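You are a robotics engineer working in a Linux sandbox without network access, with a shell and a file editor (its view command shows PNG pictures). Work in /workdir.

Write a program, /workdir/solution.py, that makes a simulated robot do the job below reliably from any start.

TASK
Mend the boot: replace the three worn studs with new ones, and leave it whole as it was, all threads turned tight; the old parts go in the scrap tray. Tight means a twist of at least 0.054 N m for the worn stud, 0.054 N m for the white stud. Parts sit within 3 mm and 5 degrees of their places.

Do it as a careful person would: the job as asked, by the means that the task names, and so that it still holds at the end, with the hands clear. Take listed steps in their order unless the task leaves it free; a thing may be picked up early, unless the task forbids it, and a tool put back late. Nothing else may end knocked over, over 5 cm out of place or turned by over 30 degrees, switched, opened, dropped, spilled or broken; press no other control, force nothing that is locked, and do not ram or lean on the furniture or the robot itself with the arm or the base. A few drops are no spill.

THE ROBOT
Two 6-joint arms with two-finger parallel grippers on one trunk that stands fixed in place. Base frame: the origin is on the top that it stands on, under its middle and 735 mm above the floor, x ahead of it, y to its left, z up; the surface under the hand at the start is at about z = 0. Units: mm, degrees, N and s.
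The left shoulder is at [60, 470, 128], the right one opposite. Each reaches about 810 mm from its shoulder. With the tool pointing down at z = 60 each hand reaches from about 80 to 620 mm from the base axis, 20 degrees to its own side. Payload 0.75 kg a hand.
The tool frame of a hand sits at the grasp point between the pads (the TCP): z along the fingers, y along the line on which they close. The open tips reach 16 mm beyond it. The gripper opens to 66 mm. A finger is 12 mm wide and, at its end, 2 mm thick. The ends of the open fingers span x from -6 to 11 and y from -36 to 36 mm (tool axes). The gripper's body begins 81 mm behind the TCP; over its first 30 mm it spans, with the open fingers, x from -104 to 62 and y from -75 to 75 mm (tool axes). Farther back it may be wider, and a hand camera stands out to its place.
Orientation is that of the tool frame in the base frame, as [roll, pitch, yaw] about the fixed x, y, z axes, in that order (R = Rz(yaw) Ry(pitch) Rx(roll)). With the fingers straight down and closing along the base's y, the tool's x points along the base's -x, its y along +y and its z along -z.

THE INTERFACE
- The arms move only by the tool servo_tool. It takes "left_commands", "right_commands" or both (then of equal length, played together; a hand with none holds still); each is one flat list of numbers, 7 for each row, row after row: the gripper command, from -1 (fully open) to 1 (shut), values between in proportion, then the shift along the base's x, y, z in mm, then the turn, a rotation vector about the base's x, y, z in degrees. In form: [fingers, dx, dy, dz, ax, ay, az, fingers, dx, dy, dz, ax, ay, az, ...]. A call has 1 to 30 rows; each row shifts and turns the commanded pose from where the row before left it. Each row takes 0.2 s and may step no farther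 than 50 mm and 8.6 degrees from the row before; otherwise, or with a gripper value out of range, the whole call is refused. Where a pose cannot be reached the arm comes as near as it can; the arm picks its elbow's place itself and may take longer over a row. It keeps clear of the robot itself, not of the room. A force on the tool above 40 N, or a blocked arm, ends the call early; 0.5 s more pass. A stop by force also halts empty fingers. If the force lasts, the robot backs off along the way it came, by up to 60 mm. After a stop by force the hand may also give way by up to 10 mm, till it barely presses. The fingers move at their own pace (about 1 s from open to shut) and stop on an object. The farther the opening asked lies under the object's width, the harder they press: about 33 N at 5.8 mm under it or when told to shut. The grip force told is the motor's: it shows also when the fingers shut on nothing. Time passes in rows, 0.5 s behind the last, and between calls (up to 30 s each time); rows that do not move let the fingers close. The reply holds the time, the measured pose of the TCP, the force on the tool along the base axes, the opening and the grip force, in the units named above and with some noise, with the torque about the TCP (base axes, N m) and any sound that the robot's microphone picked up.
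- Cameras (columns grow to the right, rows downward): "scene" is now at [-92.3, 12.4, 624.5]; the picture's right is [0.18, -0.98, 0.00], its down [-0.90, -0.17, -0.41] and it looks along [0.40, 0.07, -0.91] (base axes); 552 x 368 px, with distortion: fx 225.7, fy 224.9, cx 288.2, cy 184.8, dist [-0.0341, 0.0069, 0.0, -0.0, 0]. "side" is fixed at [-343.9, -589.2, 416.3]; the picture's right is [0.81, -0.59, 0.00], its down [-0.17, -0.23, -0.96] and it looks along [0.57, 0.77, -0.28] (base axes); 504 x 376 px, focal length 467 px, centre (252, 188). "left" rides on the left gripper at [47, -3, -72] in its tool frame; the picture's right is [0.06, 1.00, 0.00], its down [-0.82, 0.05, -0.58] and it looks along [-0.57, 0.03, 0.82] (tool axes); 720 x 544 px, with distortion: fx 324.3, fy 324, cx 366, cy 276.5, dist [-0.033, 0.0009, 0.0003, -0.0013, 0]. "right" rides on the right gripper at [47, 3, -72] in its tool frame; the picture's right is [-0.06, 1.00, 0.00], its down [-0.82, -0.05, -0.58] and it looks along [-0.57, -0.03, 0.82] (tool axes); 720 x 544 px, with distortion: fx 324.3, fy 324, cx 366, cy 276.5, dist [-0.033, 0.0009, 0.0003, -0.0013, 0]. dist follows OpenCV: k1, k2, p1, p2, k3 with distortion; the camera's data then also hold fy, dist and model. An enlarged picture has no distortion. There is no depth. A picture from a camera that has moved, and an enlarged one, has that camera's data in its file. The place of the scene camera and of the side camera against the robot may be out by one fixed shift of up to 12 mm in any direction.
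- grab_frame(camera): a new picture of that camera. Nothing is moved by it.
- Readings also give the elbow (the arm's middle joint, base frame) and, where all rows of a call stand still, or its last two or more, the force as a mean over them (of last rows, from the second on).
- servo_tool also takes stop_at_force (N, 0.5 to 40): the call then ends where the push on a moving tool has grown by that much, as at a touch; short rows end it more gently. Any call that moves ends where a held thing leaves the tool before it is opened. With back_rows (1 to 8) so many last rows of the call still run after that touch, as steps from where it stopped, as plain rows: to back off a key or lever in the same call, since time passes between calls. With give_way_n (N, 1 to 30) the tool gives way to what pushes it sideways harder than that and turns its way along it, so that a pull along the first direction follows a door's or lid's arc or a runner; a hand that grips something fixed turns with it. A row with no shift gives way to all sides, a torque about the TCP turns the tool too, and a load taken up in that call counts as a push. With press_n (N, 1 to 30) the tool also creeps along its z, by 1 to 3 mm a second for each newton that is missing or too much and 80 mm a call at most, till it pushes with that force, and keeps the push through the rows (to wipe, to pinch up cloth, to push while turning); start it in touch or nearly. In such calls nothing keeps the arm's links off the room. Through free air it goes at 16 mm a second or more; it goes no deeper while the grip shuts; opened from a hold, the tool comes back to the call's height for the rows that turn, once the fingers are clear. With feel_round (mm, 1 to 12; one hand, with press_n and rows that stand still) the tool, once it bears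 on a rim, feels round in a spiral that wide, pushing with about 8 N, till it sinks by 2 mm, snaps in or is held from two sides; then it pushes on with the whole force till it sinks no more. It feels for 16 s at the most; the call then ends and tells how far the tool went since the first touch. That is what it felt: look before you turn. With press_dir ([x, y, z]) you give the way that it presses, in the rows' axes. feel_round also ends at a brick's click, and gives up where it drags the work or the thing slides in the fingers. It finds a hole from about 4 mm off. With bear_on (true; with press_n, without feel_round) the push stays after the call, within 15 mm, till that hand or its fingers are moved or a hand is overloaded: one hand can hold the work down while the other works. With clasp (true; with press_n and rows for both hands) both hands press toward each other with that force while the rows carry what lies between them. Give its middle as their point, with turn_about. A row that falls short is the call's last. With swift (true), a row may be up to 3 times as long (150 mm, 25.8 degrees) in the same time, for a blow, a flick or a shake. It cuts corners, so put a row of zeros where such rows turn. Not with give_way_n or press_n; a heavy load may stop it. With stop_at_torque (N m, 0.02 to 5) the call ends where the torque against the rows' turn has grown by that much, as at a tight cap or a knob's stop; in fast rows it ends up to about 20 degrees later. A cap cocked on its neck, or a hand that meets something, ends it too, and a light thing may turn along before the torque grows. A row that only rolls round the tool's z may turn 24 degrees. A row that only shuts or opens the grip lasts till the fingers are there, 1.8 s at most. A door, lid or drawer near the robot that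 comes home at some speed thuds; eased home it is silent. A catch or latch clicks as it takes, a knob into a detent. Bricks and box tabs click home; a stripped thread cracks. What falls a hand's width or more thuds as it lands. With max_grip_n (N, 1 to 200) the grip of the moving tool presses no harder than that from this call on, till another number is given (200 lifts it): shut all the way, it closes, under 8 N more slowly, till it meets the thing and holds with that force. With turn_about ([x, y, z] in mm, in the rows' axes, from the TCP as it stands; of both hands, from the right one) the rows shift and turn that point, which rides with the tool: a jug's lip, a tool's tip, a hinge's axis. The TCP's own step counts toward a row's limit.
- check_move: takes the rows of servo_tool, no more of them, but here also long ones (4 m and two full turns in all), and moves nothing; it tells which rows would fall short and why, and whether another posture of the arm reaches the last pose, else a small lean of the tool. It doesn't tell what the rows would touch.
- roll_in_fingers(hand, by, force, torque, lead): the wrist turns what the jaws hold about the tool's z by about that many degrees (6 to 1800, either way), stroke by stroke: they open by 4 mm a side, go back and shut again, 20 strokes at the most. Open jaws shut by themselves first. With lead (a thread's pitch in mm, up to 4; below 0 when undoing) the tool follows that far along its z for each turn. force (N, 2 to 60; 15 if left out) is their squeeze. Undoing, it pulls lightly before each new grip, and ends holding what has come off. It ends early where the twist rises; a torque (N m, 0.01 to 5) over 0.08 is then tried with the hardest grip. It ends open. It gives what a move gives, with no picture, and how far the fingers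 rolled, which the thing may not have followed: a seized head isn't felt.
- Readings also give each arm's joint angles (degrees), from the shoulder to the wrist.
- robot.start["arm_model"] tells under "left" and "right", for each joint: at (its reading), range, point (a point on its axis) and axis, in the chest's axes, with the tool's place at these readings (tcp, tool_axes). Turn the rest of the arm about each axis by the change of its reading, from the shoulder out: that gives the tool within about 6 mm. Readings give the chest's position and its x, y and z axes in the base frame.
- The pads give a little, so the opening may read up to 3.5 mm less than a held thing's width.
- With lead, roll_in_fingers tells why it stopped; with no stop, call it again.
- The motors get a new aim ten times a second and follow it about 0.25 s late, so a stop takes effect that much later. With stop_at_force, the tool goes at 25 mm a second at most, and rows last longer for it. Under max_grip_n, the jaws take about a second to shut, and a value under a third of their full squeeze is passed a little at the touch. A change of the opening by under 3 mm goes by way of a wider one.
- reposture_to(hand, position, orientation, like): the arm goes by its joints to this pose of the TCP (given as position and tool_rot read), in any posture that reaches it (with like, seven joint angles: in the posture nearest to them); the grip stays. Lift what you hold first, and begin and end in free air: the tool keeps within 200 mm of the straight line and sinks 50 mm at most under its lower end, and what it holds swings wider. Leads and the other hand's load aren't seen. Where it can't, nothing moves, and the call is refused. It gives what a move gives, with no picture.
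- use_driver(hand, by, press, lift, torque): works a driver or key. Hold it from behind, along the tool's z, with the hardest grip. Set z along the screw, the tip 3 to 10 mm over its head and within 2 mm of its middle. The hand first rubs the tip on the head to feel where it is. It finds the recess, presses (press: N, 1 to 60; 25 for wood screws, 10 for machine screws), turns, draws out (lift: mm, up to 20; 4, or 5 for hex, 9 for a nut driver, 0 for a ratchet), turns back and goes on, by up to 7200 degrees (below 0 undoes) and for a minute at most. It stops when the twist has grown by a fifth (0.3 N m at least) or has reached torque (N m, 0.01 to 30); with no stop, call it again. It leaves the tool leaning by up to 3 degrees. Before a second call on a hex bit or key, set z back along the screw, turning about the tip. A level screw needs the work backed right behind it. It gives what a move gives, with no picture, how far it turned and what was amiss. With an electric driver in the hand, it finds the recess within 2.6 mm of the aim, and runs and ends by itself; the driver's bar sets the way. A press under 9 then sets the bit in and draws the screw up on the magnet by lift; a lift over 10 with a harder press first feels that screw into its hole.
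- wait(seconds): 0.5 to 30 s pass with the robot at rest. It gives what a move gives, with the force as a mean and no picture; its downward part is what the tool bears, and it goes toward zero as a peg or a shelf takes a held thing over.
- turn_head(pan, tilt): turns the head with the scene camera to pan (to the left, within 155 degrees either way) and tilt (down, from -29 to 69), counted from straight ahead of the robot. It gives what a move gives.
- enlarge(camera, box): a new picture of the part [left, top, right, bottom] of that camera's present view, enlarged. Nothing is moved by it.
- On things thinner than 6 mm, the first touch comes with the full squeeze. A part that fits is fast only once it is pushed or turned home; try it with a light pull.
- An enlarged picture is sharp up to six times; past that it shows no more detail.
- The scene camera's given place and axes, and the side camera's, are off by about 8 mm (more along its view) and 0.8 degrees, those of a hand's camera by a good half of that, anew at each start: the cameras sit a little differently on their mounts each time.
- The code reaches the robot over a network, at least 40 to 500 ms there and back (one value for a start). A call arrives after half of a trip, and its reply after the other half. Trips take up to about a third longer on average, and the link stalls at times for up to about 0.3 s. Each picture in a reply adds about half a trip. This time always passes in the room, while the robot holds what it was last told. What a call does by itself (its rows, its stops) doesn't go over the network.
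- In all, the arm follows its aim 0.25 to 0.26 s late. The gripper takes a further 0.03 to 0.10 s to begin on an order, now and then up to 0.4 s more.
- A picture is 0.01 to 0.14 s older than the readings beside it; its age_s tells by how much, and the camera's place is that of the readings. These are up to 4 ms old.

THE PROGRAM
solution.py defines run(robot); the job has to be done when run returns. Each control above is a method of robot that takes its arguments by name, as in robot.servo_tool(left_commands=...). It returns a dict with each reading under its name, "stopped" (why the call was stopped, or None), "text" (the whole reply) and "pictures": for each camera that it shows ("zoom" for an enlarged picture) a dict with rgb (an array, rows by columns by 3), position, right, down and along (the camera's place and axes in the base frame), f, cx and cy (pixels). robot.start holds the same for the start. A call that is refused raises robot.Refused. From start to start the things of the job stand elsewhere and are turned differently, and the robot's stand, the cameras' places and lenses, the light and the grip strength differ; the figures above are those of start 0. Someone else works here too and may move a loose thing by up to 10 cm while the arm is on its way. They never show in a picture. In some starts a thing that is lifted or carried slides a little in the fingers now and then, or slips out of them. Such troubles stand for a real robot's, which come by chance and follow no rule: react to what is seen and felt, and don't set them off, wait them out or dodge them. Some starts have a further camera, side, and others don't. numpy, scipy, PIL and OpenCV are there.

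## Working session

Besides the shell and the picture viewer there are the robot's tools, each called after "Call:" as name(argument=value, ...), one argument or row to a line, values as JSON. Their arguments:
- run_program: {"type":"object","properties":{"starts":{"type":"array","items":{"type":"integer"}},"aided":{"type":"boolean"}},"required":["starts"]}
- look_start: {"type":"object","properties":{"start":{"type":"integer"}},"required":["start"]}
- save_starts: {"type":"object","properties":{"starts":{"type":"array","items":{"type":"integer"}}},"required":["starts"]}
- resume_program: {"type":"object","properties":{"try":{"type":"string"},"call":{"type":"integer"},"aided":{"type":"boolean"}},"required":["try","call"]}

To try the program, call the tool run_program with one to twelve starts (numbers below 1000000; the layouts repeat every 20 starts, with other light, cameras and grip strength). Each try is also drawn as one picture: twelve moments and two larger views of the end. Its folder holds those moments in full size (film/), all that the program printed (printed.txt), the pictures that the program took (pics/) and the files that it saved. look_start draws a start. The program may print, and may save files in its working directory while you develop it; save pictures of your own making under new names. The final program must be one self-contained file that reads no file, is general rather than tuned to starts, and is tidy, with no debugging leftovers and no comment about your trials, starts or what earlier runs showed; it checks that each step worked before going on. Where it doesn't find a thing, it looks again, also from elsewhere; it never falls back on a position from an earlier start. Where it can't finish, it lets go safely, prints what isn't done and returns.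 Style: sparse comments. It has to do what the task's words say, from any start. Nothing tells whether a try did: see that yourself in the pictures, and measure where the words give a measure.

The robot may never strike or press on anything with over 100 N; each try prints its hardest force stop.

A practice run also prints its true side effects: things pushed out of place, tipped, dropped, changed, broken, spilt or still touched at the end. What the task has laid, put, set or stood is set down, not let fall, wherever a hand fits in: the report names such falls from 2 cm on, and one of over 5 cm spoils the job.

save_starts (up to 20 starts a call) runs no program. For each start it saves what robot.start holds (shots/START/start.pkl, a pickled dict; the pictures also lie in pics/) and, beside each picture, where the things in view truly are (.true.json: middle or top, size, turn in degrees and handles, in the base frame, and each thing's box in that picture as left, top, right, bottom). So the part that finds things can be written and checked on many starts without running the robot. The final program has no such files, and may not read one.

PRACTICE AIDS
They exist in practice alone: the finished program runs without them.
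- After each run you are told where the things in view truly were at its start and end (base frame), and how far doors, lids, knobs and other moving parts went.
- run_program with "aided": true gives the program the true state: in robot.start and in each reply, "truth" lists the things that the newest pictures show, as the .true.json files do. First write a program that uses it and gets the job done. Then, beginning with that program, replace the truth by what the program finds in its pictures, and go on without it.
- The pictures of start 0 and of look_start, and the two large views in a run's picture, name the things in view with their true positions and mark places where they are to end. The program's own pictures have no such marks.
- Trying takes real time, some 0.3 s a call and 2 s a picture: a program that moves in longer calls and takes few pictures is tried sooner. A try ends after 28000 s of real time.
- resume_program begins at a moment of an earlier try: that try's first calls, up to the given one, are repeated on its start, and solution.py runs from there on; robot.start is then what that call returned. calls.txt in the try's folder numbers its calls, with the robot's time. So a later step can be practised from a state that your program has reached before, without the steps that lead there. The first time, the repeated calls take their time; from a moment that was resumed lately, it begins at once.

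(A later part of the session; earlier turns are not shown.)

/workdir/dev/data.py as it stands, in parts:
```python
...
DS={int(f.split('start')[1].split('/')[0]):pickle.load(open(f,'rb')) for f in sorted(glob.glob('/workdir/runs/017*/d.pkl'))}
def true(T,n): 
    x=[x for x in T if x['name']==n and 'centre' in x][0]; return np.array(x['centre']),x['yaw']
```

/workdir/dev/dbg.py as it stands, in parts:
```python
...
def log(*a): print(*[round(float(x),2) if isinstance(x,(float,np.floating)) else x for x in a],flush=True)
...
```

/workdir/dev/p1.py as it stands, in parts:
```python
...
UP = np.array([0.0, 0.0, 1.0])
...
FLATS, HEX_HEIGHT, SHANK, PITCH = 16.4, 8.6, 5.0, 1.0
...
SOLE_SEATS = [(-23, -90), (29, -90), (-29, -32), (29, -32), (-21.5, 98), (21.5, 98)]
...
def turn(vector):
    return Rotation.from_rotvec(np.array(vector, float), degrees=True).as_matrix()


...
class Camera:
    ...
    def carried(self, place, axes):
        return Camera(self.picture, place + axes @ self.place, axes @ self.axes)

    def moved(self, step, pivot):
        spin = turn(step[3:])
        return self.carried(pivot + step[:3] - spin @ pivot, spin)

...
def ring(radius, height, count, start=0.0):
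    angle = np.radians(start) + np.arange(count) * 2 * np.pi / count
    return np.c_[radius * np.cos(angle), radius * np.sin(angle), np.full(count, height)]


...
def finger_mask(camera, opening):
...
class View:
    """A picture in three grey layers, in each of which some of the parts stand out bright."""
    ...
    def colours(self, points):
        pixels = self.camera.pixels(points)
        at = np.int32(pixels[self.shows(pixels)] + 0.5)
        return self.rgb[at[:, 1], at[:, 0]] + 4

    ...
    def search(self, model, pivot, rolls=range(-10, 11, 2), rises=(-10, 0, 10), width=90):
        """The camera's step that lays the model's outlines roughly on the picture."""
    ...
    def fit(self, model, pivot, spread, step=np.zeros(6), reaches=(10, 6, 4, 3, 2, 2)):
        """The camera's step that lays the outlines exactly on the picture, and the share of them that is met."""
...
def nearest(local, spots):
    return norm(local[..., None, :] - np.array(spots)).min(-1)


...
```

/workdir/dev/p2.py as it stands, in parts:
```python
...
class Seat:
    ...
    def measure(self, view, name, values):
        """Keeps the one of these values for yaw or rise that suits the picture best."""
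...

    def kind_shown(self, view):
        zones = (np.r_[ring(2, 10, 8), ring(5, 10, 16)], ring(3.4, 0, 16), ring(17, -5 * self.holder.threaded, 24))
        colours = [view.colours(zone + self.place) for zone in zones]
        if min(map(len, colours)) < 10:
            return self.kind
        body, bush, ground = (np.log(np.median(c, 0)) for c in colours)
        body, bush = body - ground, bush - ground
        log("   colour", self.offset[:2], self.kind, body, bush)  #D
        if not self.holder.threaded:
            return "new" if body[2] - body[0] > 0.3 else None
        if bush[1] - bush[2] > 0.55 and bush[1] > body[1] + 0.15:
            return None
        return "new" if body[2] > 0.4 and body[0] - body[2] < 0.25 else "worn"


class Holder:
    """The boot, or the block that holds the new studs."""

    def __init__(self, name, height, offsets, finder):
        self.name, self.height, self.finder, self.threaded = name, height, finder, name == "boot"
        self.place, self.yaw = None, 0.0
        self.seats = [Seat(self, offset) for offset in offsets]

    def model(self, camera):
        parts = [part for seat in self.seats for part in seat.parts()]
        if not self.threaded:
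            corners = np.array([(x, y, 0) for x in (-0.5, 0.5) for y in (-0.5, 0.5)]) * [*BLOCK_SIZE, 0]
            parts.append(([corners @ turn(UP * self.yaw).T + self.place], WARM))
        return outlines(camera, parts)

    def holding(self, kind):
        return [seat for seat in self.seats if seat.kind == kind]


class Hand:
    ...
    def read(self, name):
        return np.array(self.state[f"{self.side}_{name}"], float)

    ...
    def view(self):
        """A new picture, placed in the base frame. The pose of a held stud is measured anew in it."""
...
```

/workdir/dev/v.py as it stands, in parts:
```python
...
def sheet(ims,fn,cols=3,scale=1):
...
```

```bash
cd /workdir; cat dev/p3.py; cat dev/dbg.py
```

```text
from p2 import *  #D
def tool_axes(yaw, lean=0.0):
    """The tool pointing down, with the wrist leaning towards the camera's side."""
    return turn(UP * yaw) @ DOWN @ turn([0, -lean, 0])


def grasp_pose(seat, yaw, lean):
    axes = tool_axes(yaw, lean)
    return seat.place + UP * (seat.rise + GRIP_HEIGHT + 4 * np.sin(np.radians(lean))) - axes @ PINCH, axes


def lean_needed(hand, seat):
    for lean in range(0, 40, 2):
        axes = [tool_axes(hand.bearing(seat.place) + side, lean) for side in (-35, 35)]
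        if not any(hand.overreach(*hand.as_read(seat.place + UP * (SHANK + GRIP_HEIGHT) - a @ PINCH, a)).any() for a in axes):
            break
    return lean


class Repair:
    def __init__(self, robot):
        self.robot = robot
        self.hands = [Hand(robot, "left"), Hand(robot, "right")]
        self.boot = Holder("boot", SOLE_HEIGHT, SOLE_SEATS, find_boot)
        self.block = Holder("stud block", BLOCK_HEIGHT, BLOCK_SEATS, find_block)
        self.tray, self.scrapped = None, 0
        self.fetcher = self.scrapper = self.relay = None
        self.busy, self.over = None, None

    # Getting about

    def rest_place(self, hand):
        return np.array([300.0, np.sign(hand.shoulder[1]) * 440, 260])

    def rise(self, hand):
        place, axes = hand.pose()
        if place[2] < SAFE_HEIGHT - 15:
            hand.travel(np.r_[place[:2], SAFE_HEIGHT], axes, pace=25)

    def fly(self, hand, place, axes):
        if self.busy not in (None, hand):
            self.park()
        self.busy = hand
        self.rise(hand)
        hand.travel(np.r_[place[:2], max(place[2], SAFE_HEIGHT)], axes)
        if place[2] < SAFE_HEIGHT:
            hand.travel(place, axes, pace=20)

    def park(self):
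        if self.busy:
            self.fly(self.busy, self.rest_place(self.busy), DOWN)
        self.busy = self.over = None

    def clearance(self, place, axes):
        """How far the gripper's body stays from the boot."""
        body = (BODY @ axes.T + place - self.boot.place) @ turn(UP * self.boot.yaw)
        aside = np.hypot(body[:, 0], body[:, 1] - np.clip(body[:, 1], -86, 91)) - 44
        return np.maximum(aside, body[:, 2] - CONES["new"][2]).min()

    def stand_over(self, hand, place, yaw, height):
        """Brings the camera upright over a place, or as near to it as the arm reaches."""
        axes = tool_axes(hand.bearing(place) + wrap(yaw - hand.bearing(place), 180))
        place = np.r_[place[:2], height] - 15 * axes[:, 0]
        inward = np.r_[0, np.sign(hand.shoulder[1]) * 10, 0]
        for _ in range(8):
            place = place + inward * hand.overreach(*hand.as_read(place, axes)).any()
        self.fly(hand, place, axes)

    # Finding things

    def prepare(self):
        for hand in self.hands:
            hand.take_aim()
            hand.set_opening(FULL_OPENING)
            for back, pitch, yaw in ((0, -15, 0), (40, -25, 35), (80, -5, -35), (0, -30, 0)):
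                self.fly(hand, self.rest_place(hand) - [back, 0, 55], turn([0, pitch, 0]) @ tool_axes(yaw))
                if hand.calibrate() > 0.8:
                    break
            else:
                raise Trouble(f"the {hand.side} camera does not show the fingers")
        self.locate(self.boot, self.block)
        self.fetcher, self.scrapper = sorted(self.hands, key=lambda hand: norm(hand.shoulder - self.block.place))
        self.survey(self.fetcher, self.block)
        self.survey(self.fetcher, self.boot)
        self.survey(self.scrapper, self.boot)
        worn = self.boot.holding("worn")
        if len(worn) != 3 or self.boot.holding(None):
            raise Trouble("the boot does not show three worn studs")
        self.relay = min(worn, key=lambda seat: max(norm(hand.shoulder - seat.place) for hand in self.hands))

    def locate(self, *holders):
        """Finds the holders roughly with the head's camera."""
        self.park()
        for pan, tilt in ((0, 62), (20, 52), (-20, 52), (0, 69)):
            self.robot.turn_head(pan=pan, tilt=tilt)
            view = View(Camera(self.robot.grab_frame(camera="scene")["pictures"]["scene"]))
            found = [holder.finder(view) for holder in holders]
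            log("locate", np.array(found))  #D
            if all(score > 0.15 for score, *_ in found):
                for holder, (_, x, y, yaw) in zip(holders, found):
                    holder.place, holder.yaw = np.array([x, y, holder.height]), yaw
                return
        raise Trouble(f"the {' or the '.join(holder.name for holder in holders)} is not to be seen")

    def survey(self, hand, holder):
        """Looks at the whole holder from above: where it is and what is in its seats."""
        for attempt in range(3):
            if attempt:
                self.locate(holder)
            self.stand_over(hand, holder.place, holder.yaw, holder.height + 120 + 20 * attempt)
            view = hand.look(holder, width=90)
            if view:
                break
        else:
            raise Trouble(f"the {hand.side} camera does not find the {holder.name}")
        for seat in holder.seats:
            kind = seat.kind_shown(view)
            if kind != seat.kind:
                log("   KIND", holder.name, seat.offset, seat.kind, "->", kind)  #D
                seat.kind, seat.rise, seat.tight = kind, 0.0, seat.kind == "unknown"
                if kind:
                    seat.measure(view, "yaw", np.arange(-30, 30, 3.0))
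        if norm(hand.shift[:2]) > 15:
            holder.place[:2] -= hand.shift[:2]
            hand.shift[:2] = 0
        self.over = holder

    def hover(self, hand, seat, pose):
        """Comes down in steps over a seat, looking at each. The pose is a function of what has been seen."""
        if (self.busy, self.over) != (hand, seat.holder):
            self.survey(hand, seat.holder)
        place, axes = pose()
        self.fly(hand, place + UP * 40, axes)
        view = hand.look(seat.holder, rolls=(-3, 0, 3), rises=(0,), width=45)
        if not view:
            raise Trouble(f"the {seat.holder.name} is not where it was")
        if seat.kind_shown(view) != seat.kind:
            raise Trouble(f"a seat of the {seat.holder.name} does not hold what it should")
        if seat.kind:
            seat.measure(view, "yaw", seat.yaw + np.arange(-30, 30, 2.0))
        place, axes = pose()
        hand.settle(place + UP * 18, axes, 1.5, 3, 2)
        self.watch(hand, seat.holder)

    def watch(self, hand, holder):
        view = hand.look(holder) or hand.look(holder, rolls=(-3, 0, 3), rises=(0,), width=30)
        if not view:
            raise Trouble(f"the {holder.name} is not where it was")
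        return view

    def spot_tray(self, hand):
        """Ends with the hand's camera over the tray."""
        ways = [(0, 220), (130, 60), (110, 240), (-110, 200), (130, -120), (0, 330), (-120, 0)]
        places = [self.boot.place + [x, y * np.sign(hand.shoulder[1]), 0] for x, y in ways]
        places = [np.r_[np.clip(p[0], 110, 450), p[1:]] for p in places]
        if self.tray:
            places.insert(0, self.tray[0])
        self.over = None
        for _ in range(len(places) + 3):
            if not places:
                break
            place = places.pop(0)
            self.stand_over(hand, place, 0, 240)
            view = hand.view()
            score, x, y, yaw = find_tray(view)
            log("tray", score, x, y, yaw)  #D
            if score > 0.4 and norm(place[:2] - [x, y]) < 70:
                self.tray = np.array([x, y, 0.0]), yaw
                return view
            if score > 0.2 and norm(place[:2] - [x, y]) > 20:
                places.insert(0, np.array([x, y, 0.0]))
        raise Trouble("the scrap tray is not to be seen")

    # Working on a stud

    def swing(self, hand, seat, way):
        """The lean, and the yaws at which a stroke begins and ends. Way is 1 to undo and -1 to do up."""
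        lean = lean_needed(hand, seat)
        half, bearing = 30 if lean else 150, hand.bearing(seat.place)
        start = bearing - way * (half - 25)
        return lean, start + wrap(seat.holder.yaw + seat.yaw - start, 60), bearing + way * half

    def close_on(self, hand, seat, pose):
        for _ in range(4):
            hand.settle(*pose(), 1.2, 1.5)
            view = self.watch(hand, seat.holder)
            seat.measure(view, "yaw", seat.yaw + np.arange(-8, 9, 2.0))
            if seat.holder.threaded:
                seat.measure(view, "rise", np.clip(seat.rise + np.arange(-1, 1.1, 0.25), 0, SHANK))
            hand.settle(*pose(), 0.7, 1.2)
            hand.set_opening(0, max_grip_n=GRIP_FORCE)
            log("closed", hand.read("grip_width"), hand.read("grip_force"), hand.gap_to(*pose()), seat.yaw, seat.rise, near(hand.state, seat.place))  #D
            if self.has_flats(hand) and norm(hand.gap_to(*pose())[:2]) < 2.5:
                return
            hand.set_opening(OPEN)
            seat.measure(self.watch(hand, seat.holder), "yaw", seat.yaw + np.arange(-30, 30, 2.0))
        raise Trouble("the fingers do not get hold of a stud")

    def has_flats(self, hand):
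        return FLATS - 2.2 < hand.read("grip_width") < FLATS + 0.2

    def stroke(self, hand, seat, end, **options):
        """Turns the gripped stud until the tool has this yaw."""
        (place, axes), before = hand.pose(), hand.joints()
        bearing = hand.bearing(seat.place)
        angle = end - bearing - wrap(hand.yaw() - bearing)
        if axes[2, 2] < -np.cos(np.radians(3)) and not lean_needed(hand, seat):
            aims = hand.rolled(angle * np.sign(hand.axes[5] @ -hand.home_pose[1][:, 2]))
        else:
            spins = [turn(UP * a) for a in np.linspace(0, angle, int(abs(angle) / 6) + 2)]
            path = np.array([hand.joints_for(seat.place + spin @ (place - seat.place), spin @ axes) for spin in spins])
            press = np.eye(6)[1] * max(0, hand.aim[1] - before[1] - hand.lag[1, 1])
            aims = list(path[1:] + np.where(np.diff(path, axis=0) > 0, hand.lag[1], hand.lag[0]) + press)
        stopped = hand.follow(aims, **options)
        turned = wrap(hand.yaw() - bearing) - (end - bearing - angle)
        if self.has_flats(hand):
            seat.yaw = wrap(hand.yaw() - seat.holder.yaw, 60)
            seat.rise = float(np.clip(seat.rise + turned / 360 * PITCH, 0, SHANK))
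        log("stroke", round(turned), hand.read("grip_width"), round(hand.twist(), 2), hand.pose()[0] - seat.place, hand.state["time"], near(hand.state, seat.place))  #D
        return stopped

    def let_go(self, hand):
        hand.relax()
        hand.set_opening(OPEN)
        hand.load = None

    def regrip(self, hand, seat, way):
        def pose():
            lean, start, _ = self.swing(hand, seat, way)
            return grasp_pose(seat, start, lean)

        if (self.busy, self.over) != (hand, self.boot) or norm(hand.pose()[0] - seat.place) > 40:
            hand.set_opening(OPEN)
            self.hover(hand, seat, pose)
        elif lean_needed(hand, seat):
            self.stroke(hand, seat, self.swing(hand, seat, way)[1])
        else:
            hand.move(hand.rolled(hand.joints_for(*pose())[5] - hand.aim[5]))
        self.close_on(hand, seat, pose)

    def take_up(self, hand, seat, pose):
        """Notes that the stud has left its seat, gripped at this pose of the tool, and lifts it clear."""
        place, axes = pose
        along = axes.T @ UP * [1, 0, 1]
        along /= norm(along)
        hand.load, seat.kind = seat.kind, None
        hand.load_pose = axes.T @ (seat.place + UP * seat.rise - place) * [1, 0, 1], np.c_[np.cross([0, 1, 0], along), [0, 1, 0], along]
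        hand.travel(place + UP * 30, axes, pace=6)
        self.check_load(hand)

    def check_load(self, hand):
        if hand.read("grip_width") < 6:
            hand.load = None
            raise Trouble("a stud has slipped from the fingers")

    def unscrew(self, hand, seat):
        for _ in range(10 if not lean_needed(hand, seat) else 40):
            self.regrip(hand, seat, 1)
            seat.tight = False
            self.stroke(hand, seat, self.swing(hand, seat, 1)[2])
            if self.has_flats(hand):
                pose, rose = hand.pose(), hand.push(PULL)
                log("pull", round(rose, 1), hand.read("grip_width"))  #D
                if rose > PULL / 3 and self.has_flats(hand):
                    return self.take_up(hand, seat, pose)
            self.let_go(hand)
        raise Trouble("a stud does not come out")

    def fetch(self, hand, lean):
        """Takes a new stud from the block, with the gripper's body clear of the boot."""
        hand.set_opening(OPEN)
        self.survey(hand, self.block)
        options = []
        for seat in self.block.holding("new"):
            bearing = hand.bearing(seat.place)
            for sixth in range(6):
                roll = wrap(self.block.yaw + seat.yaw + 60 * sixth - bearing)
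                for extra in range(0, 25, 5):
                    pose = grasp_pose(seat, bearing + roll, lean + extra)
                    room = self.clearance(*pose)
                    if abs(roll) < 160 and room > 9 and not hand.overreach(*hand.as_read(*pose)).any():
                        options.append((extra + abs(roll) / 100 - min(room, 30) / 10, seat, bearing + roll, lean + extra))
        if not options:
            raise Trouble("no new stud can be had from the block")
        _, seat, yaw, lean = min(options, key=lambda option: option[0])

        def pose():
            return grasp_pose(seat, yaw + wrap(self.block.yaw + seat.yaw - yaw, 60), lean)

        log("fetch", seat.offset, yaw, lean, self.clearance(*pose()))  #D
        self.hover(hand, seat, pose)
        self.close_on(hand, seat, pose)
        gripped = hand.pose()
        hand.push(PULL)
        self.take_up(hand, seat, gripped)

    def start_thread(self, hand, seat):
        """Sets the held stud on the seat and turns it in until it holds against a pull."""
        def pose(height=SHANK, aside=np.zeros(3)):
            place, axes = hand.load_pose
            slanted = abs(axes[0, 2]) > np.sin(np.radians(3)) or lean_needed(hand, seat)
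            yaw = hand.bearing(seat.place) + (35 if slanted else 60)
            tool = turn(UP * (yaw + 180)) @ np.diag([-1.0, -1.0, 1.0]) @ axes.T
            return seat.place + aside + UP * height - tool @ place, tool

        self.hover(hand, seat, pose)
        for aside in (np.zeros(3), np.zeros(3), *ring(1.0, 0, 4), *ring(1.8, 0, 6, 30)):
            hand.settle(*pose(SHANK + 4, aside), 1.0, 1.5)
            self.watch(hand, self.boot)
            self.check_load(hand)
            hand.settle(*pose(SHANK + 3.5, aside), 0.4, 1.3)
            hand.push(hand.gap_to(*pose(SHANK - PRESS))[2])
            gap = hand.gap_to(*pose(SHANK, aside))
            if gap[2] < -0.8:
                hand.push(gap[2] - PRESS)
                gap = hand.gap_to(*pose(SHANK, aside))
            log("pressed", gap, near(hand.state, seat.place))  #D
            slanted = wrap(hand.yaw() - hand.bearing(seat.place)) < 48
            seat.rise = SHANK - 0.4
            self.stroke(hand, seat, hand.bearing(seat.place) - (35 if slanted else 150))
            self.check_load(hand)
            rose = hand.push(PULL)
            log("pull", round(rose, 1), hand.read("grip_width"))  #D
            if rose < PULL / 4 and self.has_flats(hand):
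                seat.kind, seat.tight = hand.load, False
                return self.let_go(hand)
            hand.travel(*pose(SHANK + 10), pace=6)
        raise Trouble("a stud does not find its thread")

    def tighten(self, hand, seat):
        free = []
        for _ in range(12 if not lean_needed(hand, seat) else 45):
            self.regrip(hand, seat, -1)
            stopped = self.stroke(hand, seat, self.swing(hand, seat, -1)[2], stop_at_torque=STOP_TORQUE)
            if not stopped and seat.rise > 1.2:
                free.append(hand.twist())
            elif self.has_flats(hand):
                seat.tight = self.snug(hand, seat, np.median(free or [0.03]), 14 if stopped else 3)
            if seat.tight:
                hand.set_opening(OPEN)
                seat.rise = 0.0
                return
            self.let_go(hand)
        raise Trouble("a stud does not get tight")

    def snug(self, hand, seat, idle, steps):
        """Turns on in small steps until the twist is safely over what is asked. Returns whether it got there."""
        way = -np.sign(hand.axes[5] @ -hand.home_pose[1][:, 2])
        for _ in range(steps):
            if way * hand.aim[5] > 170:
                break
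            stopped = hand.follow([hand.aim + np.eye(6)[5] * way * 2.0] * 5)
            log("   snug", hand.joints()[5].round(1), round(hand.twist() - idle, 3), hand.read("grip_width"), near(hand.state, seat.place))  #D
            if stopped or not self.has_flats(hand):
                break
            seat.yaw = wrap(hand.yaw() - seat.holder.yaw, 60)
            if hand.twist() - idle > FINAL_TORQUE:
                return True
        return False

    def scrap(self, hand):
        self.spot_tray(hand)
        self.check_load(hand)
        middle, yaw = self.tray
        options = []
        for along in np.roll([-22, 22, 0], -self.scrapped)[:1]:
            for across in (-8, 0, 8):
                spot = middle + turn(UP * yaw) @ [across, along, TRAY_FLOOR + SHANK + 3]
                for roll in range(-150, 151, 15):
                    for lean in range(0, 31, 10):
                        axes = tool_axes(hand.bearing(spot) + roll, lean)
                        pose = spot - axes @ hand.load_pose[0], axes
                        ahead = (BODY @ axes.T + pose[0])[:, 0].max() - self.boot.place[0] - 150
                        cost = lean / 5 + abs(roll) / 60 + abs(across) / 8 + max(0, 30 - self.clearance(*pose)) + max(0, ahead) / 10
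                        options.append((cost, pose))
        place, axes = min(options, key=lambda option: option[0])[1]
        log("scrap", place, self.clearance(place, axes), turn_of(axes @ DOWN))  #D
        self.fly(hand, place + UP * 25, axes)
        hand.settle(place, axes, 3, 2.5, 4)
        self.check_load(hand)
        hand.set_opening(OPEN - 4)
        hand.load, self.scrapped = None, self.scrapped + 1
        self.rise(hand)

    # The job

    def suits(self, hand, seat):
        """Whether this hand had better work on the seat itself than by way of the seat that both hands reach."""
        return lean_needed(hand, seat) <= max(lean_needed(h, self.relay) for h in self.hands) + 8

    def advance(self):
        """Does the next step that the state of things calls for. Returns False when none is left."""
        worn, empty = (sorted(self.boot.holding(kind), key=lambda seat: seat is not self.relay) for kind in ("worn", None))
        loose = [seat for seat in self.boot.holding("new") if not seat.tight]
        carrier = next((hand for hand in self.hands if hand.load), None)
        log("\n== step", carrier and (carrier.side, carrier.load), [(s.kind, s.tight) for s in self.boot.seats])  #D
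        if carrier is self.scrapper and carrier.load == "worn":
            self.scrap(carrier)
        elif carrier:
            direct = carrier.load == "new" and (carrier is not self.fetcher or self.suits(carrier, empty[-1]))
            self.start_thread(carrier, empty[-1] if direct else self.relay)
        elif worn:
            self.unscrew(self.scrapper if self.suits(self.scrapper, worn[0]) else self.fetcher, worn[0])
        elif self.relay in loose and empty:
            self.unscrew(self.scrapper, self.relay)
        elif loose:
            self.tighten(min(self.hands, key=lambda hand: (lean_needed(hand, loose[0]), hand is not self.busy)), loose[0])
        elif empty:
            self.fetch(self.fetcher, lean_needed(self.fetcher, empty[-1] if self.suits(self.fetcher, empty[-1]) else self.relay))
        else:
            return False
        return True


def run(robot):
    repair = Repair(robot)
    repair.prepare()
    while repair.advance():
        checkpoint(repair)  #D
    repair.survey(repair.busy, repair.boot)
    repair.park()
import pickle, numpy as np
np.set_printoptions(precision=2,suppress=True,linewidth=200)
def studs(r):
    return [(t['name'][:5],t['centre'],t['yaw'],t['tilt']) for t in r.get('truth',[]) if t['name'] in('worn stud','white stud')]
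def near(r,p,d=25):
    return [s for s in studs(r) if np.linalg.norm(np.array(s[1])[:2]-p[:2])<d]
def show(h,tag='',text=False):
    r=h.state; p,R=h.pose()
    print(tag,'t',r['time'],'p',p,'z',R[:,2],'q',h.joints(),'F',h.read('wrist_force'),'T',h.read('torque'),'w',h.read('grip_width'),h.read('grip_force'),r['stopped'],near(r,p))
    if text: print('    |',' | '.join(l for l in r['text'].split('\n') if not l.startswith(('left','right','chest','head','time'))))
def save(name,**o):
    hs=[v for v in o.values() if hasattr(v,'robot')]; rb=[h.robot for h in hs]
    for h in hs: h.robot=None
    pickle.dump(o,open(f'/workdir/dev/ck_{name}.pkl','wb'))
    for h,r in zip(hs,rb): h.robot=r
def restore(name,robot):
    o=pickle.load(open(f'/workdir/dev/ck_{name}.pkl','rb'))
    for h in o.values():
        if hasattr(h,'robot'): h.robot=robot; h.state=robot.start
    return o
def overlay(view,camera,model,box=None,zoom=2):
    import cv2
    im=cv2.resize(view.camera.picture['rgb'],None,fx=zoom,fy=zoom,interpolation=cv2.INTER_CUBIC)
    px=camera.pixels(model(camera)[0]); ok=view.shows(px)
    for p,o in zip((px+.5)*zoom-.5,ok):
        if abs(p).max()<5000: cv2.circle(im,(int(round(p[0])),int(round(p[1]))),1,(0,255,0) if o else (0,90,255),-1)
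    return im if box is None else im[box[1]*zoom:box[3]*zoom,box[0]*zoom:box[2]*zoom]

def log(*a): print(*[round(float(x),2) if isinstance(x,(float,np.floating)) else x for x in a],flush=True)
_n=[0]
def keep(view,camera,model,hand):
    import cv2,os
    from p1 import outlines
    _n[0]+=1; im=overlay(view,camera,model,zoom=1)
    if hand.load:
        c=type(camera)(camera.picture,*hand.mount)
        for p in c.pixels(outlines(c,[(hand.load_solids(),0)])[0]): cv2.circle(im,(int(p[0]+.5),int(p[1]+.5)),1,(255,0,255),-1)
    cv2.imwrite(f'v{_n[0]:03d}.jpg',im[:400,:,::-1]); print('      pic',_n[0])
_c=[0]
def checkpoint(rep):
    _c[0]+=1; rb=rep.robot; st=[h.state for h in rep.hands]; rep.robot=None
    for h in rep.hands: h.robot=None; h.state={k:v for k,v in h.state.items() if k!='pictures'}
    pickle.dump(rep,open(f'ck{_c[0]:02d}.pkl','wb')); rep.robot=rb
    for h,s in zip(rep.hands,st): h.robot=rb; h.state=s
    print('checkpoint',_c[0],'time',max(s['time'] for s in st))
def resume(fn,robot):
    rep=pickle.load(open(fn,'rb')); rep.robot=robot
    for h in rep.hands: h.robot=robot; h.state=robot.start
    return rep
```

Call:
run_program(
  starts=[1],
  aided=true,
)

```text
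start 1: the program crashed; ended at 38 s after 21 calls; force stops 0; side effects: none; picture: runs/018_start1/film.png
truly, at the start (base frame, mm): white stud middle [197.0, -161.0, 31.0], turned -90.0 degrees; white stud middle [236.0, -48.0, 140.0], turned -90.0 degrees; white stud middle [178.0, 10.0, 140.0], turned -90.0 degrees; white stud middle [197.0, -208.0, 31.0], turned -90.0 degrees; white stud middle [197.0, -255.0, 31.0], turned -90.0 degrees; white stud middle [228.0, 140.0, 140.0], turned -90.0 degrees; worn stud middle [184.0, -48.0, 137.0], turned -90.0 degrees; worn stud middle [236.0, 10.0, 137.0], turned -90.0 degrees; worn stud middle [185.0, 140.0, 137.0], turned -90.0 degrees; scrap tray top [207.0, 287.0, 12.0], turned -87.0 degrees; boot stand middle [207.0, 42.0, 71.0], turned -90.0 degrees; stud block middle [197.0, -208.0, 16.0], turned -90.0 degrees; stud leaflet middle [483.0, 66.0, 133.0], turned -80.0 degrees; red work board middle [207.0, 42.0, 4.0], turned -90.0 degrees; scrap tray middle [207.0, 287.0, 19.0], turned -87.0 degrees
truly, at the end (base frame, mm): white stud middle [197.0, -161.0, 31.0], turned -90.0 degrees; white stud middle [236.0, -48.0, 140.0], turned -90.0 degrees; white stud middle [178.0, 10.0, 140.0], turned -90.0 degrees; white stud middle [197.0, -208.0, 31.0], turned -90.0 degrees; white stud middle [197.0, -255.0, 31.0], turned -90.0 degrees; white stud middle [228.0, 140.0, 140.0], turned -90.0 degrees; worn stud middle [184.0, -48.0, 137.0], turned -90.0 degrees; worn stud middle [236.0, 10.0, 137.0], turned -90.0 degrees; worn stud middle [185.0, 140.0, 137.0], turned -90.0 degrees; scrap tray top [207.0, 287.0, 12.0], turned -87.0 degrees; boot stand middle [207.0, 42.0, 71.0], turned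 -90.0 degrees; red work board middle [207.0, 42.0, 4.0], turned -90.0 degrees; stud leaflet middle [483.0, 66.0, 133.0], turned -80.0 degrees; scrap tray middle [207.0, 287.0, 19.0], turned -87.0 degrees; stud block middle [197.0, -208.0, 16.0], turned -90.0 degrees
mount left [ 5.15  0.54  3.51  0.08  0.   -0.15] 0.99
mount right [-0.15  1.28  4.92 -0.05  0.    0.17] 1.0
locate [[   0.46  197.     39.      0.  ]
 [   0.59  185.   -216.      0.  ]]
look right stud block [-22.83  -4.44   1.95   3.24   2.55  -0.13] 0.98 -> [-22.83  -4.44   1.95] [ 3.24  2.55 -0.13]
      pic 1
   colour [  0.  -47.1] unknown [0.15 0.38 0.63] [-0.02  0.12  0.31]
   KIND stud block [  0.  -47.1   0. ] unknown -> new
   colour [0. 0.] unknown [0.13 0.38 0.67] [0.1  0.28 0.52]
   KIND stud block [0. 0. 0.] unknown -> new
   colour [ 0.  47.1] unknown [0.16 0.43 0.74] [0.1  0.28 0.55]
   KIND stud block [ 0.  47.1  0. ] unknown -> new
look right boot [-16.1   -3.97  -0.06  -0.86   1.25   3.16] 0.9 -> [-16.1   -3.97   1.89] [2.3  3.89 2.97]
      pic 2
   colour [-23. -90.] unknown [0.36 0.32 0.19] [0.35 0.3  0.17]
   KIND boot [-23. -90.   0.] unknown -> worn
   colour [ 29. -90.] unknown [0.91 0.93 0.92] [0.53 0.54 0.52]
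   KIND boot [ 29. -90.   0.] unknown -> new
   colour [-29. -32.] unknown [0.72 0.73 0.7 ] [0.76 0.77 0.75]
   KIND boot [-29. -32.   0.] unknown -> new
   colour [ 29. -32.] unknown [0.68 0.65 0.56] [0.69 0.65 0.57]
   KIND boot [ 29. -32.   0.] unknown -> new
   colour [-21.5  98. ] unknown [0.53 0.5  0.4 ] [0.4  0.32 0.16]
   KIND boot [-21.5  98.    0. ] unknown -> new
   colour [21.5 98. ] unknown [0.96 1.   1.04] [0.95 0.99 1.04]
   KIND boot [21.5 98.   0. ] unknown -> new
look left boot [ 4.62 -1.25  0.67 -1.63  1.54  3.14] 0.8 -> [ 4.62 -1.25  0.67] [-1.63  1.54  3.14]
      pic 3
   colour [-23. -90.] worn [0.4  0.35 0.23] [0.37 0.32 0.19]
   colour [ 29. -90.] new [0.78 0.79 0.78] [0.58 0.59 0.55]
   colour [-29. -32.] new [0.72 0.73 0.68] [0.75 0.77 0.73]
   colour [ 29. -32.] new [0.67 0.63 0.59] [0.66 0.61 0.58]
   colour [-21.5  98. ] new [0.52 0.48 0.39] [0.48 0.44 0.36]
   KIND boot [-21.5  98.    0. ] new -> worn
   colour [21.5 98. ] new [0.94 0.98 1.01] [0.9  0.96 1.02]
Traceback (most recent call last):
  File "/workdir/dev/p3.py", line 417, in run
    repair.prepare()
    ~~~~~~~~~~~~~~^^
  File "/workdir/dev/p3.py", line 88, in prepare
    raise Trouble("the boot does not show three worn studs")
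p1.Trouble: the boot does not show three worn studs
```

```bash
cd /workdir; cat dev/v.py; cat dev/data.py; ls runs/018_start1 runs/018_start1/pics; python -c "
import cv2,numpy as np
ims=[cv2.imread(f'runs/018_start1/v00{i}.jpg') for i in (2,3)]
cv2.imwrite('pics/a.png',cv2.resize(np.vstack(ims),None,fx=1.6,fy=1.6,interpolation=cv2.INTER_CUBIC))"
```

```text
import pickle,glob,sys,cv2,numpy as np
def load(run,pat='*'):
    return [dict(pickle.load(open(f,'rb')),f=f) for f in sorted(glob.glob(f'/workdir/runs/{run}*/s{pat}.pkl'))]
def sheet(ims,fn,cols=3,scale=1):
    h=max(i.shape[0] for i in ims); w=max(i.shape[1] for i in ims)
    rows=(len(ims)+cols-1)//cols
    o=np.zeros((rows*h,cols*w,3),np.uint8)
    for k,i in enumerate(ims):
        if i.ndim==2: i=np.dstack([i]*3)
        o[k//cols*h:k//cols*h+i.shape[0],k%cols*w:k%cols*w+i.shape[1]]=i
    if scale!=1: o=cv2.resize(o,None,fx=scale,fy=scale,interpolation=cv2.INTER_AREA if scale<1 else cv2.INTER_CUBIC)
    cv2.imwrite('/workdir/pics/'+fn,o[...,::-1])
import pickle,glob,sys; sys.path.insert(0,'/workdir/dev')
from v import *
np.set_printoptions(precision=2,suppress=True,linewidth=200)
DS={int(f.split('start')[1].split('/')[0]):pickle.load(open(f,'rb')) for f in sorted(glob.glob('/workdir/runs/017*/d.pkl'))}
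def true(T,n): 
    x=[x for x in T if x['name']==n and 'centre' in x][0]; return np.array(x['centre']),x['yaw']
runs/018_start1:
calls.txt
film
film.png
pics
printed.txt
solution.py
v001.jpg
v002.jpg
v003.jpg

runs/018_start1/pics:
000_left.json
000_left.png
000_right.json
000_right.png
000_scene.json
000_scene.png
000_side.json
000_side.png
005_left.json
005_left.png
011_right.json
011_right.png
014_scene.json
014_scene.png
018_right.json
018_right.png
022_right.json
022_right.png
026_left.json
026_left.png
```

View /workdir/pics/a.png

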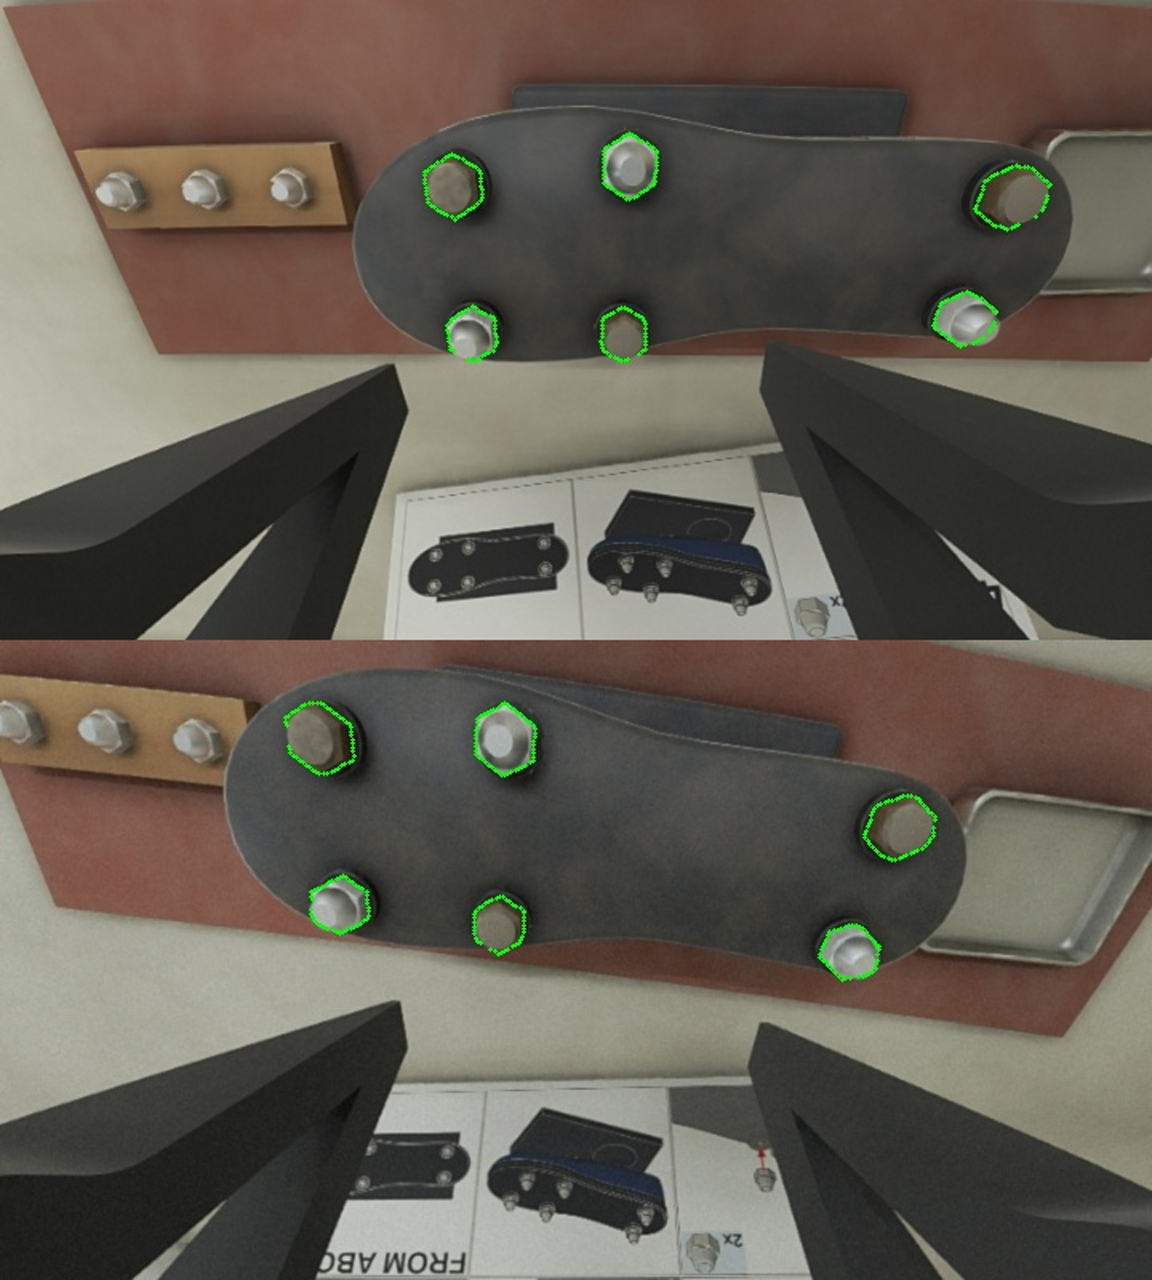

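```bash
cd /workdir; cat dev/t2.py; python -c "
import sys; sys.path.insert(0,'dev')
from data import *
d=DS[0]
print(type(d), d.keys() if hasattr(d,'keys') else len(d))
for k,v in d.items(): print(k, type(v), (list(v.keys())[:30] if hasattr(v,'keys') else len(v)))
"; ls runs
```

```text
from data import *
from p1 import *
import p1
def mk(var,L=140,W=40):
    def model(self,camera):
        parts = [part for seat in self.seats for part in seat.parts()]
        c = np.array([(x, y, z) for x in (-0.5, 0.5) for y in (-.5,.5) for z in ((-16, 0) if var=='y' else (0,))])
        parts.append(([(c * [W,L, 1]) + self.place], YELLOW if var=='y' else WARM))
        return outlines(camera, parts)
    return model
for var,sp0,L,W in (('w',47.2,140,40),('w',47,139.5,40),('w',47,140,39.5),('w',47,140,40.5)):
  Holder.model=mk(var,L,W); S=[];Q=[];SW=[]
  for k,d in DS.items():
    T=d['truth']; p,_=true(T,'stud block'); H=Holder('block',24,[(0,-sp0),(0,0),(0,sp0)],find_block); H.place=np.array([p[0],p[1],24.])
    sh,sp=np.zeros(3),np.eye(3); row=[];qq=[];sw=[]
    for n in('block','b1','b2','b3'):
        e=d[n]; loc=Camera(e['pic'],*e['mount']); P,R=e['pose']; P,R=P+sh,sp@R
        v=View(loc.carried(P,R),finger_mask(loc,e['w']))
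        st=v.search(H.model,P,rolls=(-4,0,4),rises=(0,)) if n=='block' else np.zeros(6)
        st,q=v.fit(H.model,P,[10,10,10,4,4,4] if n=='block' else [2,2,2,.7,.7,.7],st)
        sh=sh+st[:3]; sp=turn(st[3:])@sp; row.append(np.r_[sh,turn_of(sp)]); qq.append(q); sw.append(v.swell)
    S.append(row);Q.append(qq);SW.append(sw)
  S=np.array(S); D=S-S[:,2:3]
  print(var,sp0,L,W,'q',np.mean(Q,0),'swell',np.mean(SW,(0,1)),np.std(SW,(0,1)),'b2',S[:,2].mean(0),S[:,2].std(0)); print(np.c_[D.mean(0),D.std(0)][[0,1,3]])
<class 'dict'> dict_keys(['truth', 'arm_model', 'cal0left', 'cal1left', 'cal0right', 'cal1right', 'scene', 'bootleft', 'tray', 'bootright', 'block', 'b1', 'b2', 'b3'])
truth <class 'list'> 15
arm_model <class 'dict'> ['left', 'right']
cal0left <class 'dict'> ['pic', 'mount', 'pose', 'reading', 'w', 'shift', 'spin']
cal1left <class 'dict'> ['pic', 'mount', 'pose', 'reading', 'w', 'shift', 'spin']
cal0right <class 'dict'> ['pic', 'mount', 'pose', 'reading', 'w', 'shift', 'spin']
cal1right <class 'dict'> ['pic', 'mount', 'pose', 'reading', 'w', 'shift', 'spin']
scene <class 'dict'> ['position', 'right', 'down', 'along', 'f', 'cx', 'cy', 'fy', 'dist', 'model', 'age_s', 'rgb']
bootleft <class 'dict'> ['pic', 'mount', 'pose', 'reading', 'w', 'shift', 'spin']
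tray <class 'dict'> ['pic', 'mount', 'pose', 'reading', 'w', 'shift', 'spin']
bootright <class 'dict'> ['pic', 'mount', 'pose', 'reading', 'w', 'shift', 'spin']
block <class 'dict'> ['pic', 'mount', 'pose', 'reading', 'w', 'shift', 'spin']
b1 <class 'dict'> ['pic', 'mount', 'pose', 'reading', 'w', 'shift', 'spin']
b2 <class 'dict'> ['pic', 'mount', 'pose', 'reading', 'w', 'shift', 'spin']
b3 <class 'dict'> ['pic', 'mount', 'pose', 'reading', 'w', 'shift', 'spin']
002_start1
003_start0
004_start1
005_start2
006_start3
006_start4
006_start5
007_start1
008_start1
009_start1
010_start1
011_start1
012_start1
013_start1
014_start1
015_start1
016_start1
017_start0
017_start15
017_start16
017_start22
017_start31
017_start43
017_start7
017_start9
018_start1
```

```bash
cd /workdir/dev; cat > t3.py <<'E'
from data import *
from p2 import *
import p2
p2.log=lambda *a:None
rows=[];ims=[]
for k,d in DS.items():
    T=d['truth']; p,_=true(T,'boot stand')
    for n in('bootleft','bootright'):
        H=Holder('boot',134,SOLE_SEATS,find_boot); H.place=np.array([p[0],p[1],134.])
        e=d[n]; loc=Camera(e['pic'],*e['mount']); P,R=e['pose']
        v=View(loc.carried(P,R),finger_mask(loc,e['w']))
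        st=v.search(H.model,P); st,q=v.fit(H.model,P,[10,10,10,4,4,4],st)
        v.camera=v.camera.moved(st,P)
        g=np.array([(x,y,-3) for x in range(-20,21,4) for y in range(-70,80,5)],float); g=g[nearest(g[:,:2],SOLE_SEATS)>18]
        sole=np.log(np.median(v.colours(g+H.place),0))
        out=[]
        for i,s in enumerate(H.seats):
            c=v.colours(np.r_[ring(2,10,8),ring(5,10,16),ring(7,8.6,16)]+s.place)
            if len(c)<10: out.append('   -   '); continue
            b=np.log(np.median(c,0))-sole; hi=np.log(np.percentile(c[:,2],80))-sole[2]
            sc=[]
            for kind in('worn','new'):
                s.kind=kind; sc.append(s.measure(v,'yaw',np.arange(-30,30,3.)))
            rows.append((i in(0,3,4),b[2],b[0]-b[2],hi,sc[0]-sc[1],np.log(c[:,2]).std()))
        print(k,n,round(q,2),np.exp(sole))
        ims.append(e['pic']['rgb'][:300])
r=np.array(rows)
for w in(1,0):
    x=r[r[:,0]==w][:,1:]; print(w,len(x),'min',x.min(0),'mean',x.mean(0),'max',x.max(0))
sheet(ims,'a.png',3,0.7)
E
python t3.py
```

```text
0 bootleft 0.9 [83.49 78.91 72.33]
0 bootright 0.91 [59.22 56.21 51.78]
15 bootleft 0.89 [71.93 68.04 62.86]
15 bootright 0.92 [61.93 56.8  51.58]
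16 bootleft 0.84 [78.28 73.72 64.55]
16 bootright 0.87 [58.92 54.59 47.81]
22 bootleft 0.87 [84.62 76.14 64.4 ]
22 bootright 0.84 [65.   59.95 51.77]
31 bootleft 0.87 [67.12 62.18 55.28]
31 bootright 0.91 [64.2  59.06 52.76]
43 bootleft 0.86 [108.53  98.51  85.49]
43 bootright 0.91 [77.1  71.9  63.21]
7 bootleft 0.88 [107.88  99.96  89.88]
7 bootright 0.91 [85.83 76.81 65.18]
9 bootleft 0.84 [83.74 81.91 74.51]
9 bootright 0.87 [77.57 68.11 58.48]
1 46 min [0.28 0.1  0.33 0.26 0.08] mean [0.37 0.14 0.42 0.46 0.17] max [0.48 0.16 0.55 0.73 0.28]
0 48 min [ 0.52 -0.08  0.7  -0.2   0.15] mean [ 0.69 -0.01  0.91 -0.06  0.23] max [0.98 0.05 1.23 0.03 0.38]
```

View /workdir/pics/a.png

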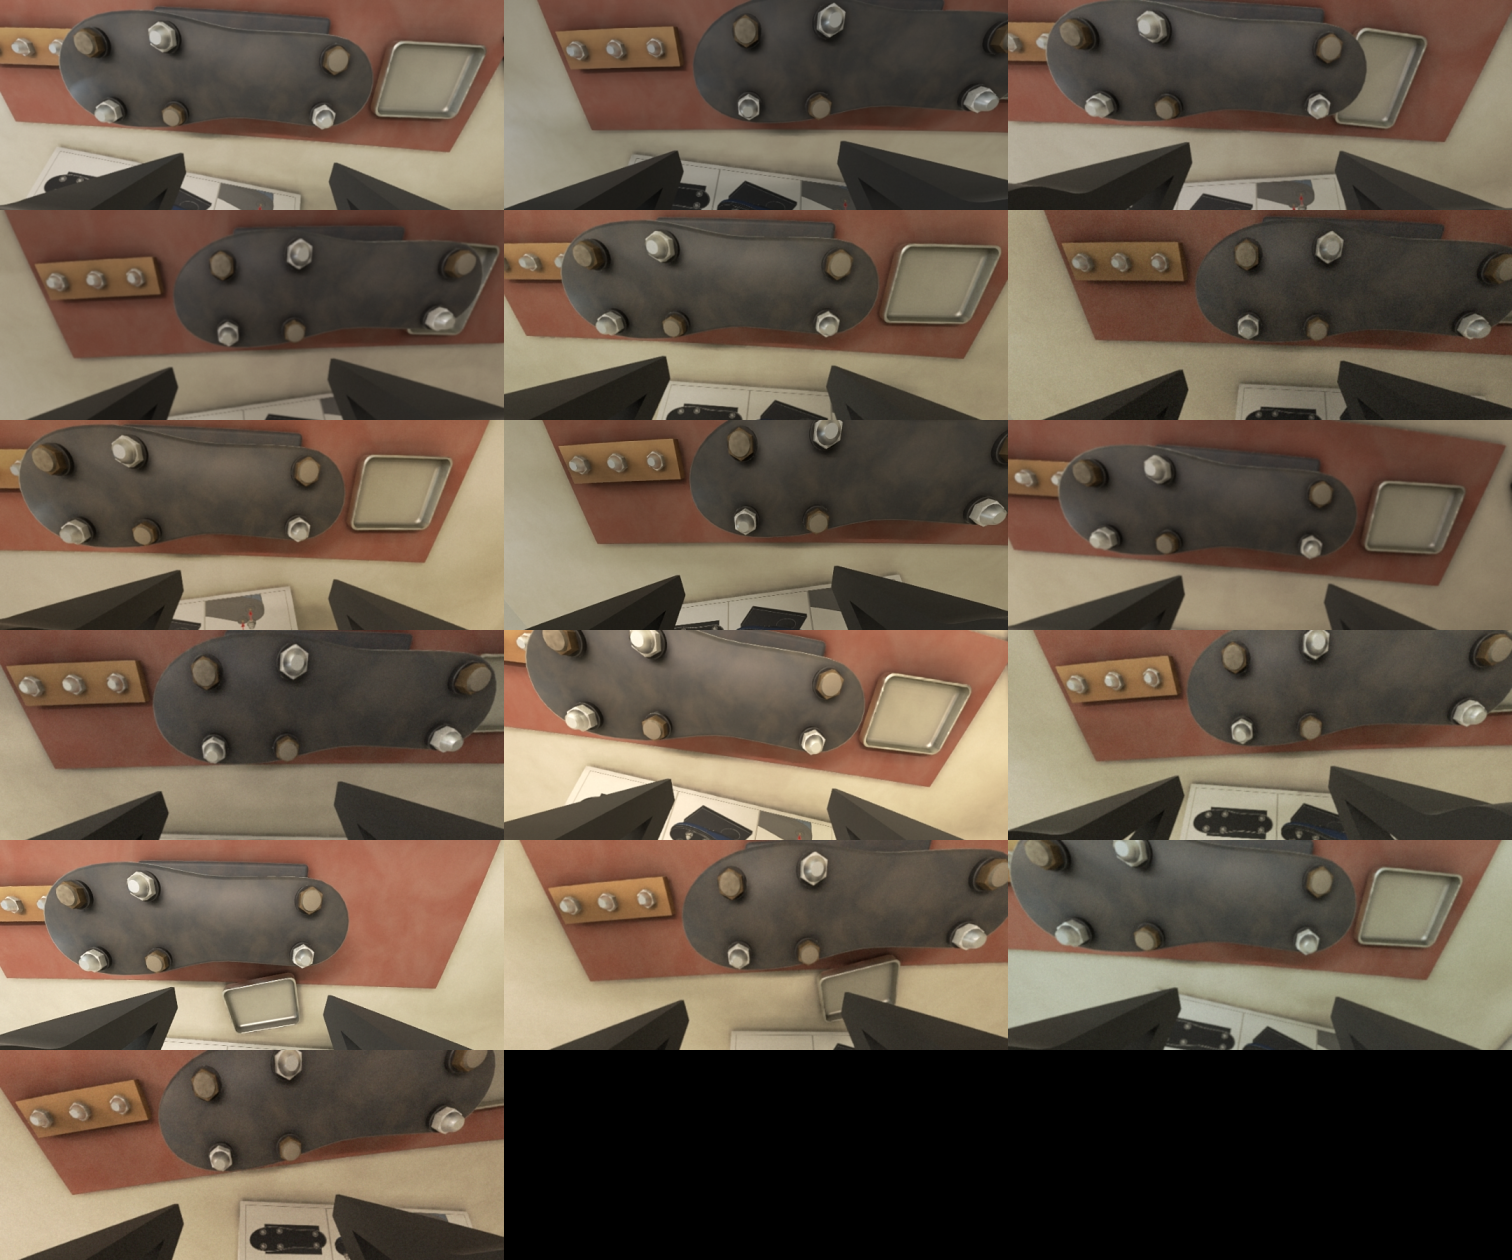

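```bash
cd /workdir/dev; python - <<'E'
s=open('p2.py').read()
a=s.index("    def kind_shown"); b=s.index("class Holder")
s=s[:a]+'''    def kind_shown(self, view):
        zones = np.r_[ring(2, 10, 8), ring(5, 10, 16), ring(7, HEX_HEIGHT, 16)] + self.place, ring(3.4, 0, 16) + self.place
        body, bush, ground = (np.log(view.colours(zone)) for zone in (*zones, self.holder.surface()))
        if min(len(body), len(bush), len(ground)) < 12:
            return self.kind
        bright = np.percentile(body[:, 2], 80) - np.median(ground[:, 2])
        body, bush = (np.median(c, 0) - np.median(ground, 0) for c in (body, bush))
        log("   colour", self.offset[:2], self.kind, body, bush, bright - 3 * (body[0] - body[2]))  #D
        if not self.holder.threaded:
            return "new" if body[2] - body[0] > 0.25 else None
        if bush[1] - bush[2] > 0.45 and bush[1] > body[1] + 0.15:
            return None
        return "new" if bright - 3 * (body[0] - body[2]) > 0.4 else "worn"


'''+s[b:]
s=s.replace('''    def holding(self, kind):''','''    def surface(self):
        """Points on the holder's top, clear of its seats."""
        wide, long, low = (22, 110, -3) if self.threaded else (16, 66, 0)
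        points = np.array([(x, y, low) for x in range(-wide, wide + 1, 4) for y in range(-long, long + 1, 4)])
        points = points[nearest(points[:, :2], [seat.offset[:2] for seat in self.seats]) > 17]
        return points @ turn(UP * self.yaw).T + self.place

    def holding(self, kind):''')
open('p2.py','w').write(s)
E
```

```text
(no output)
```

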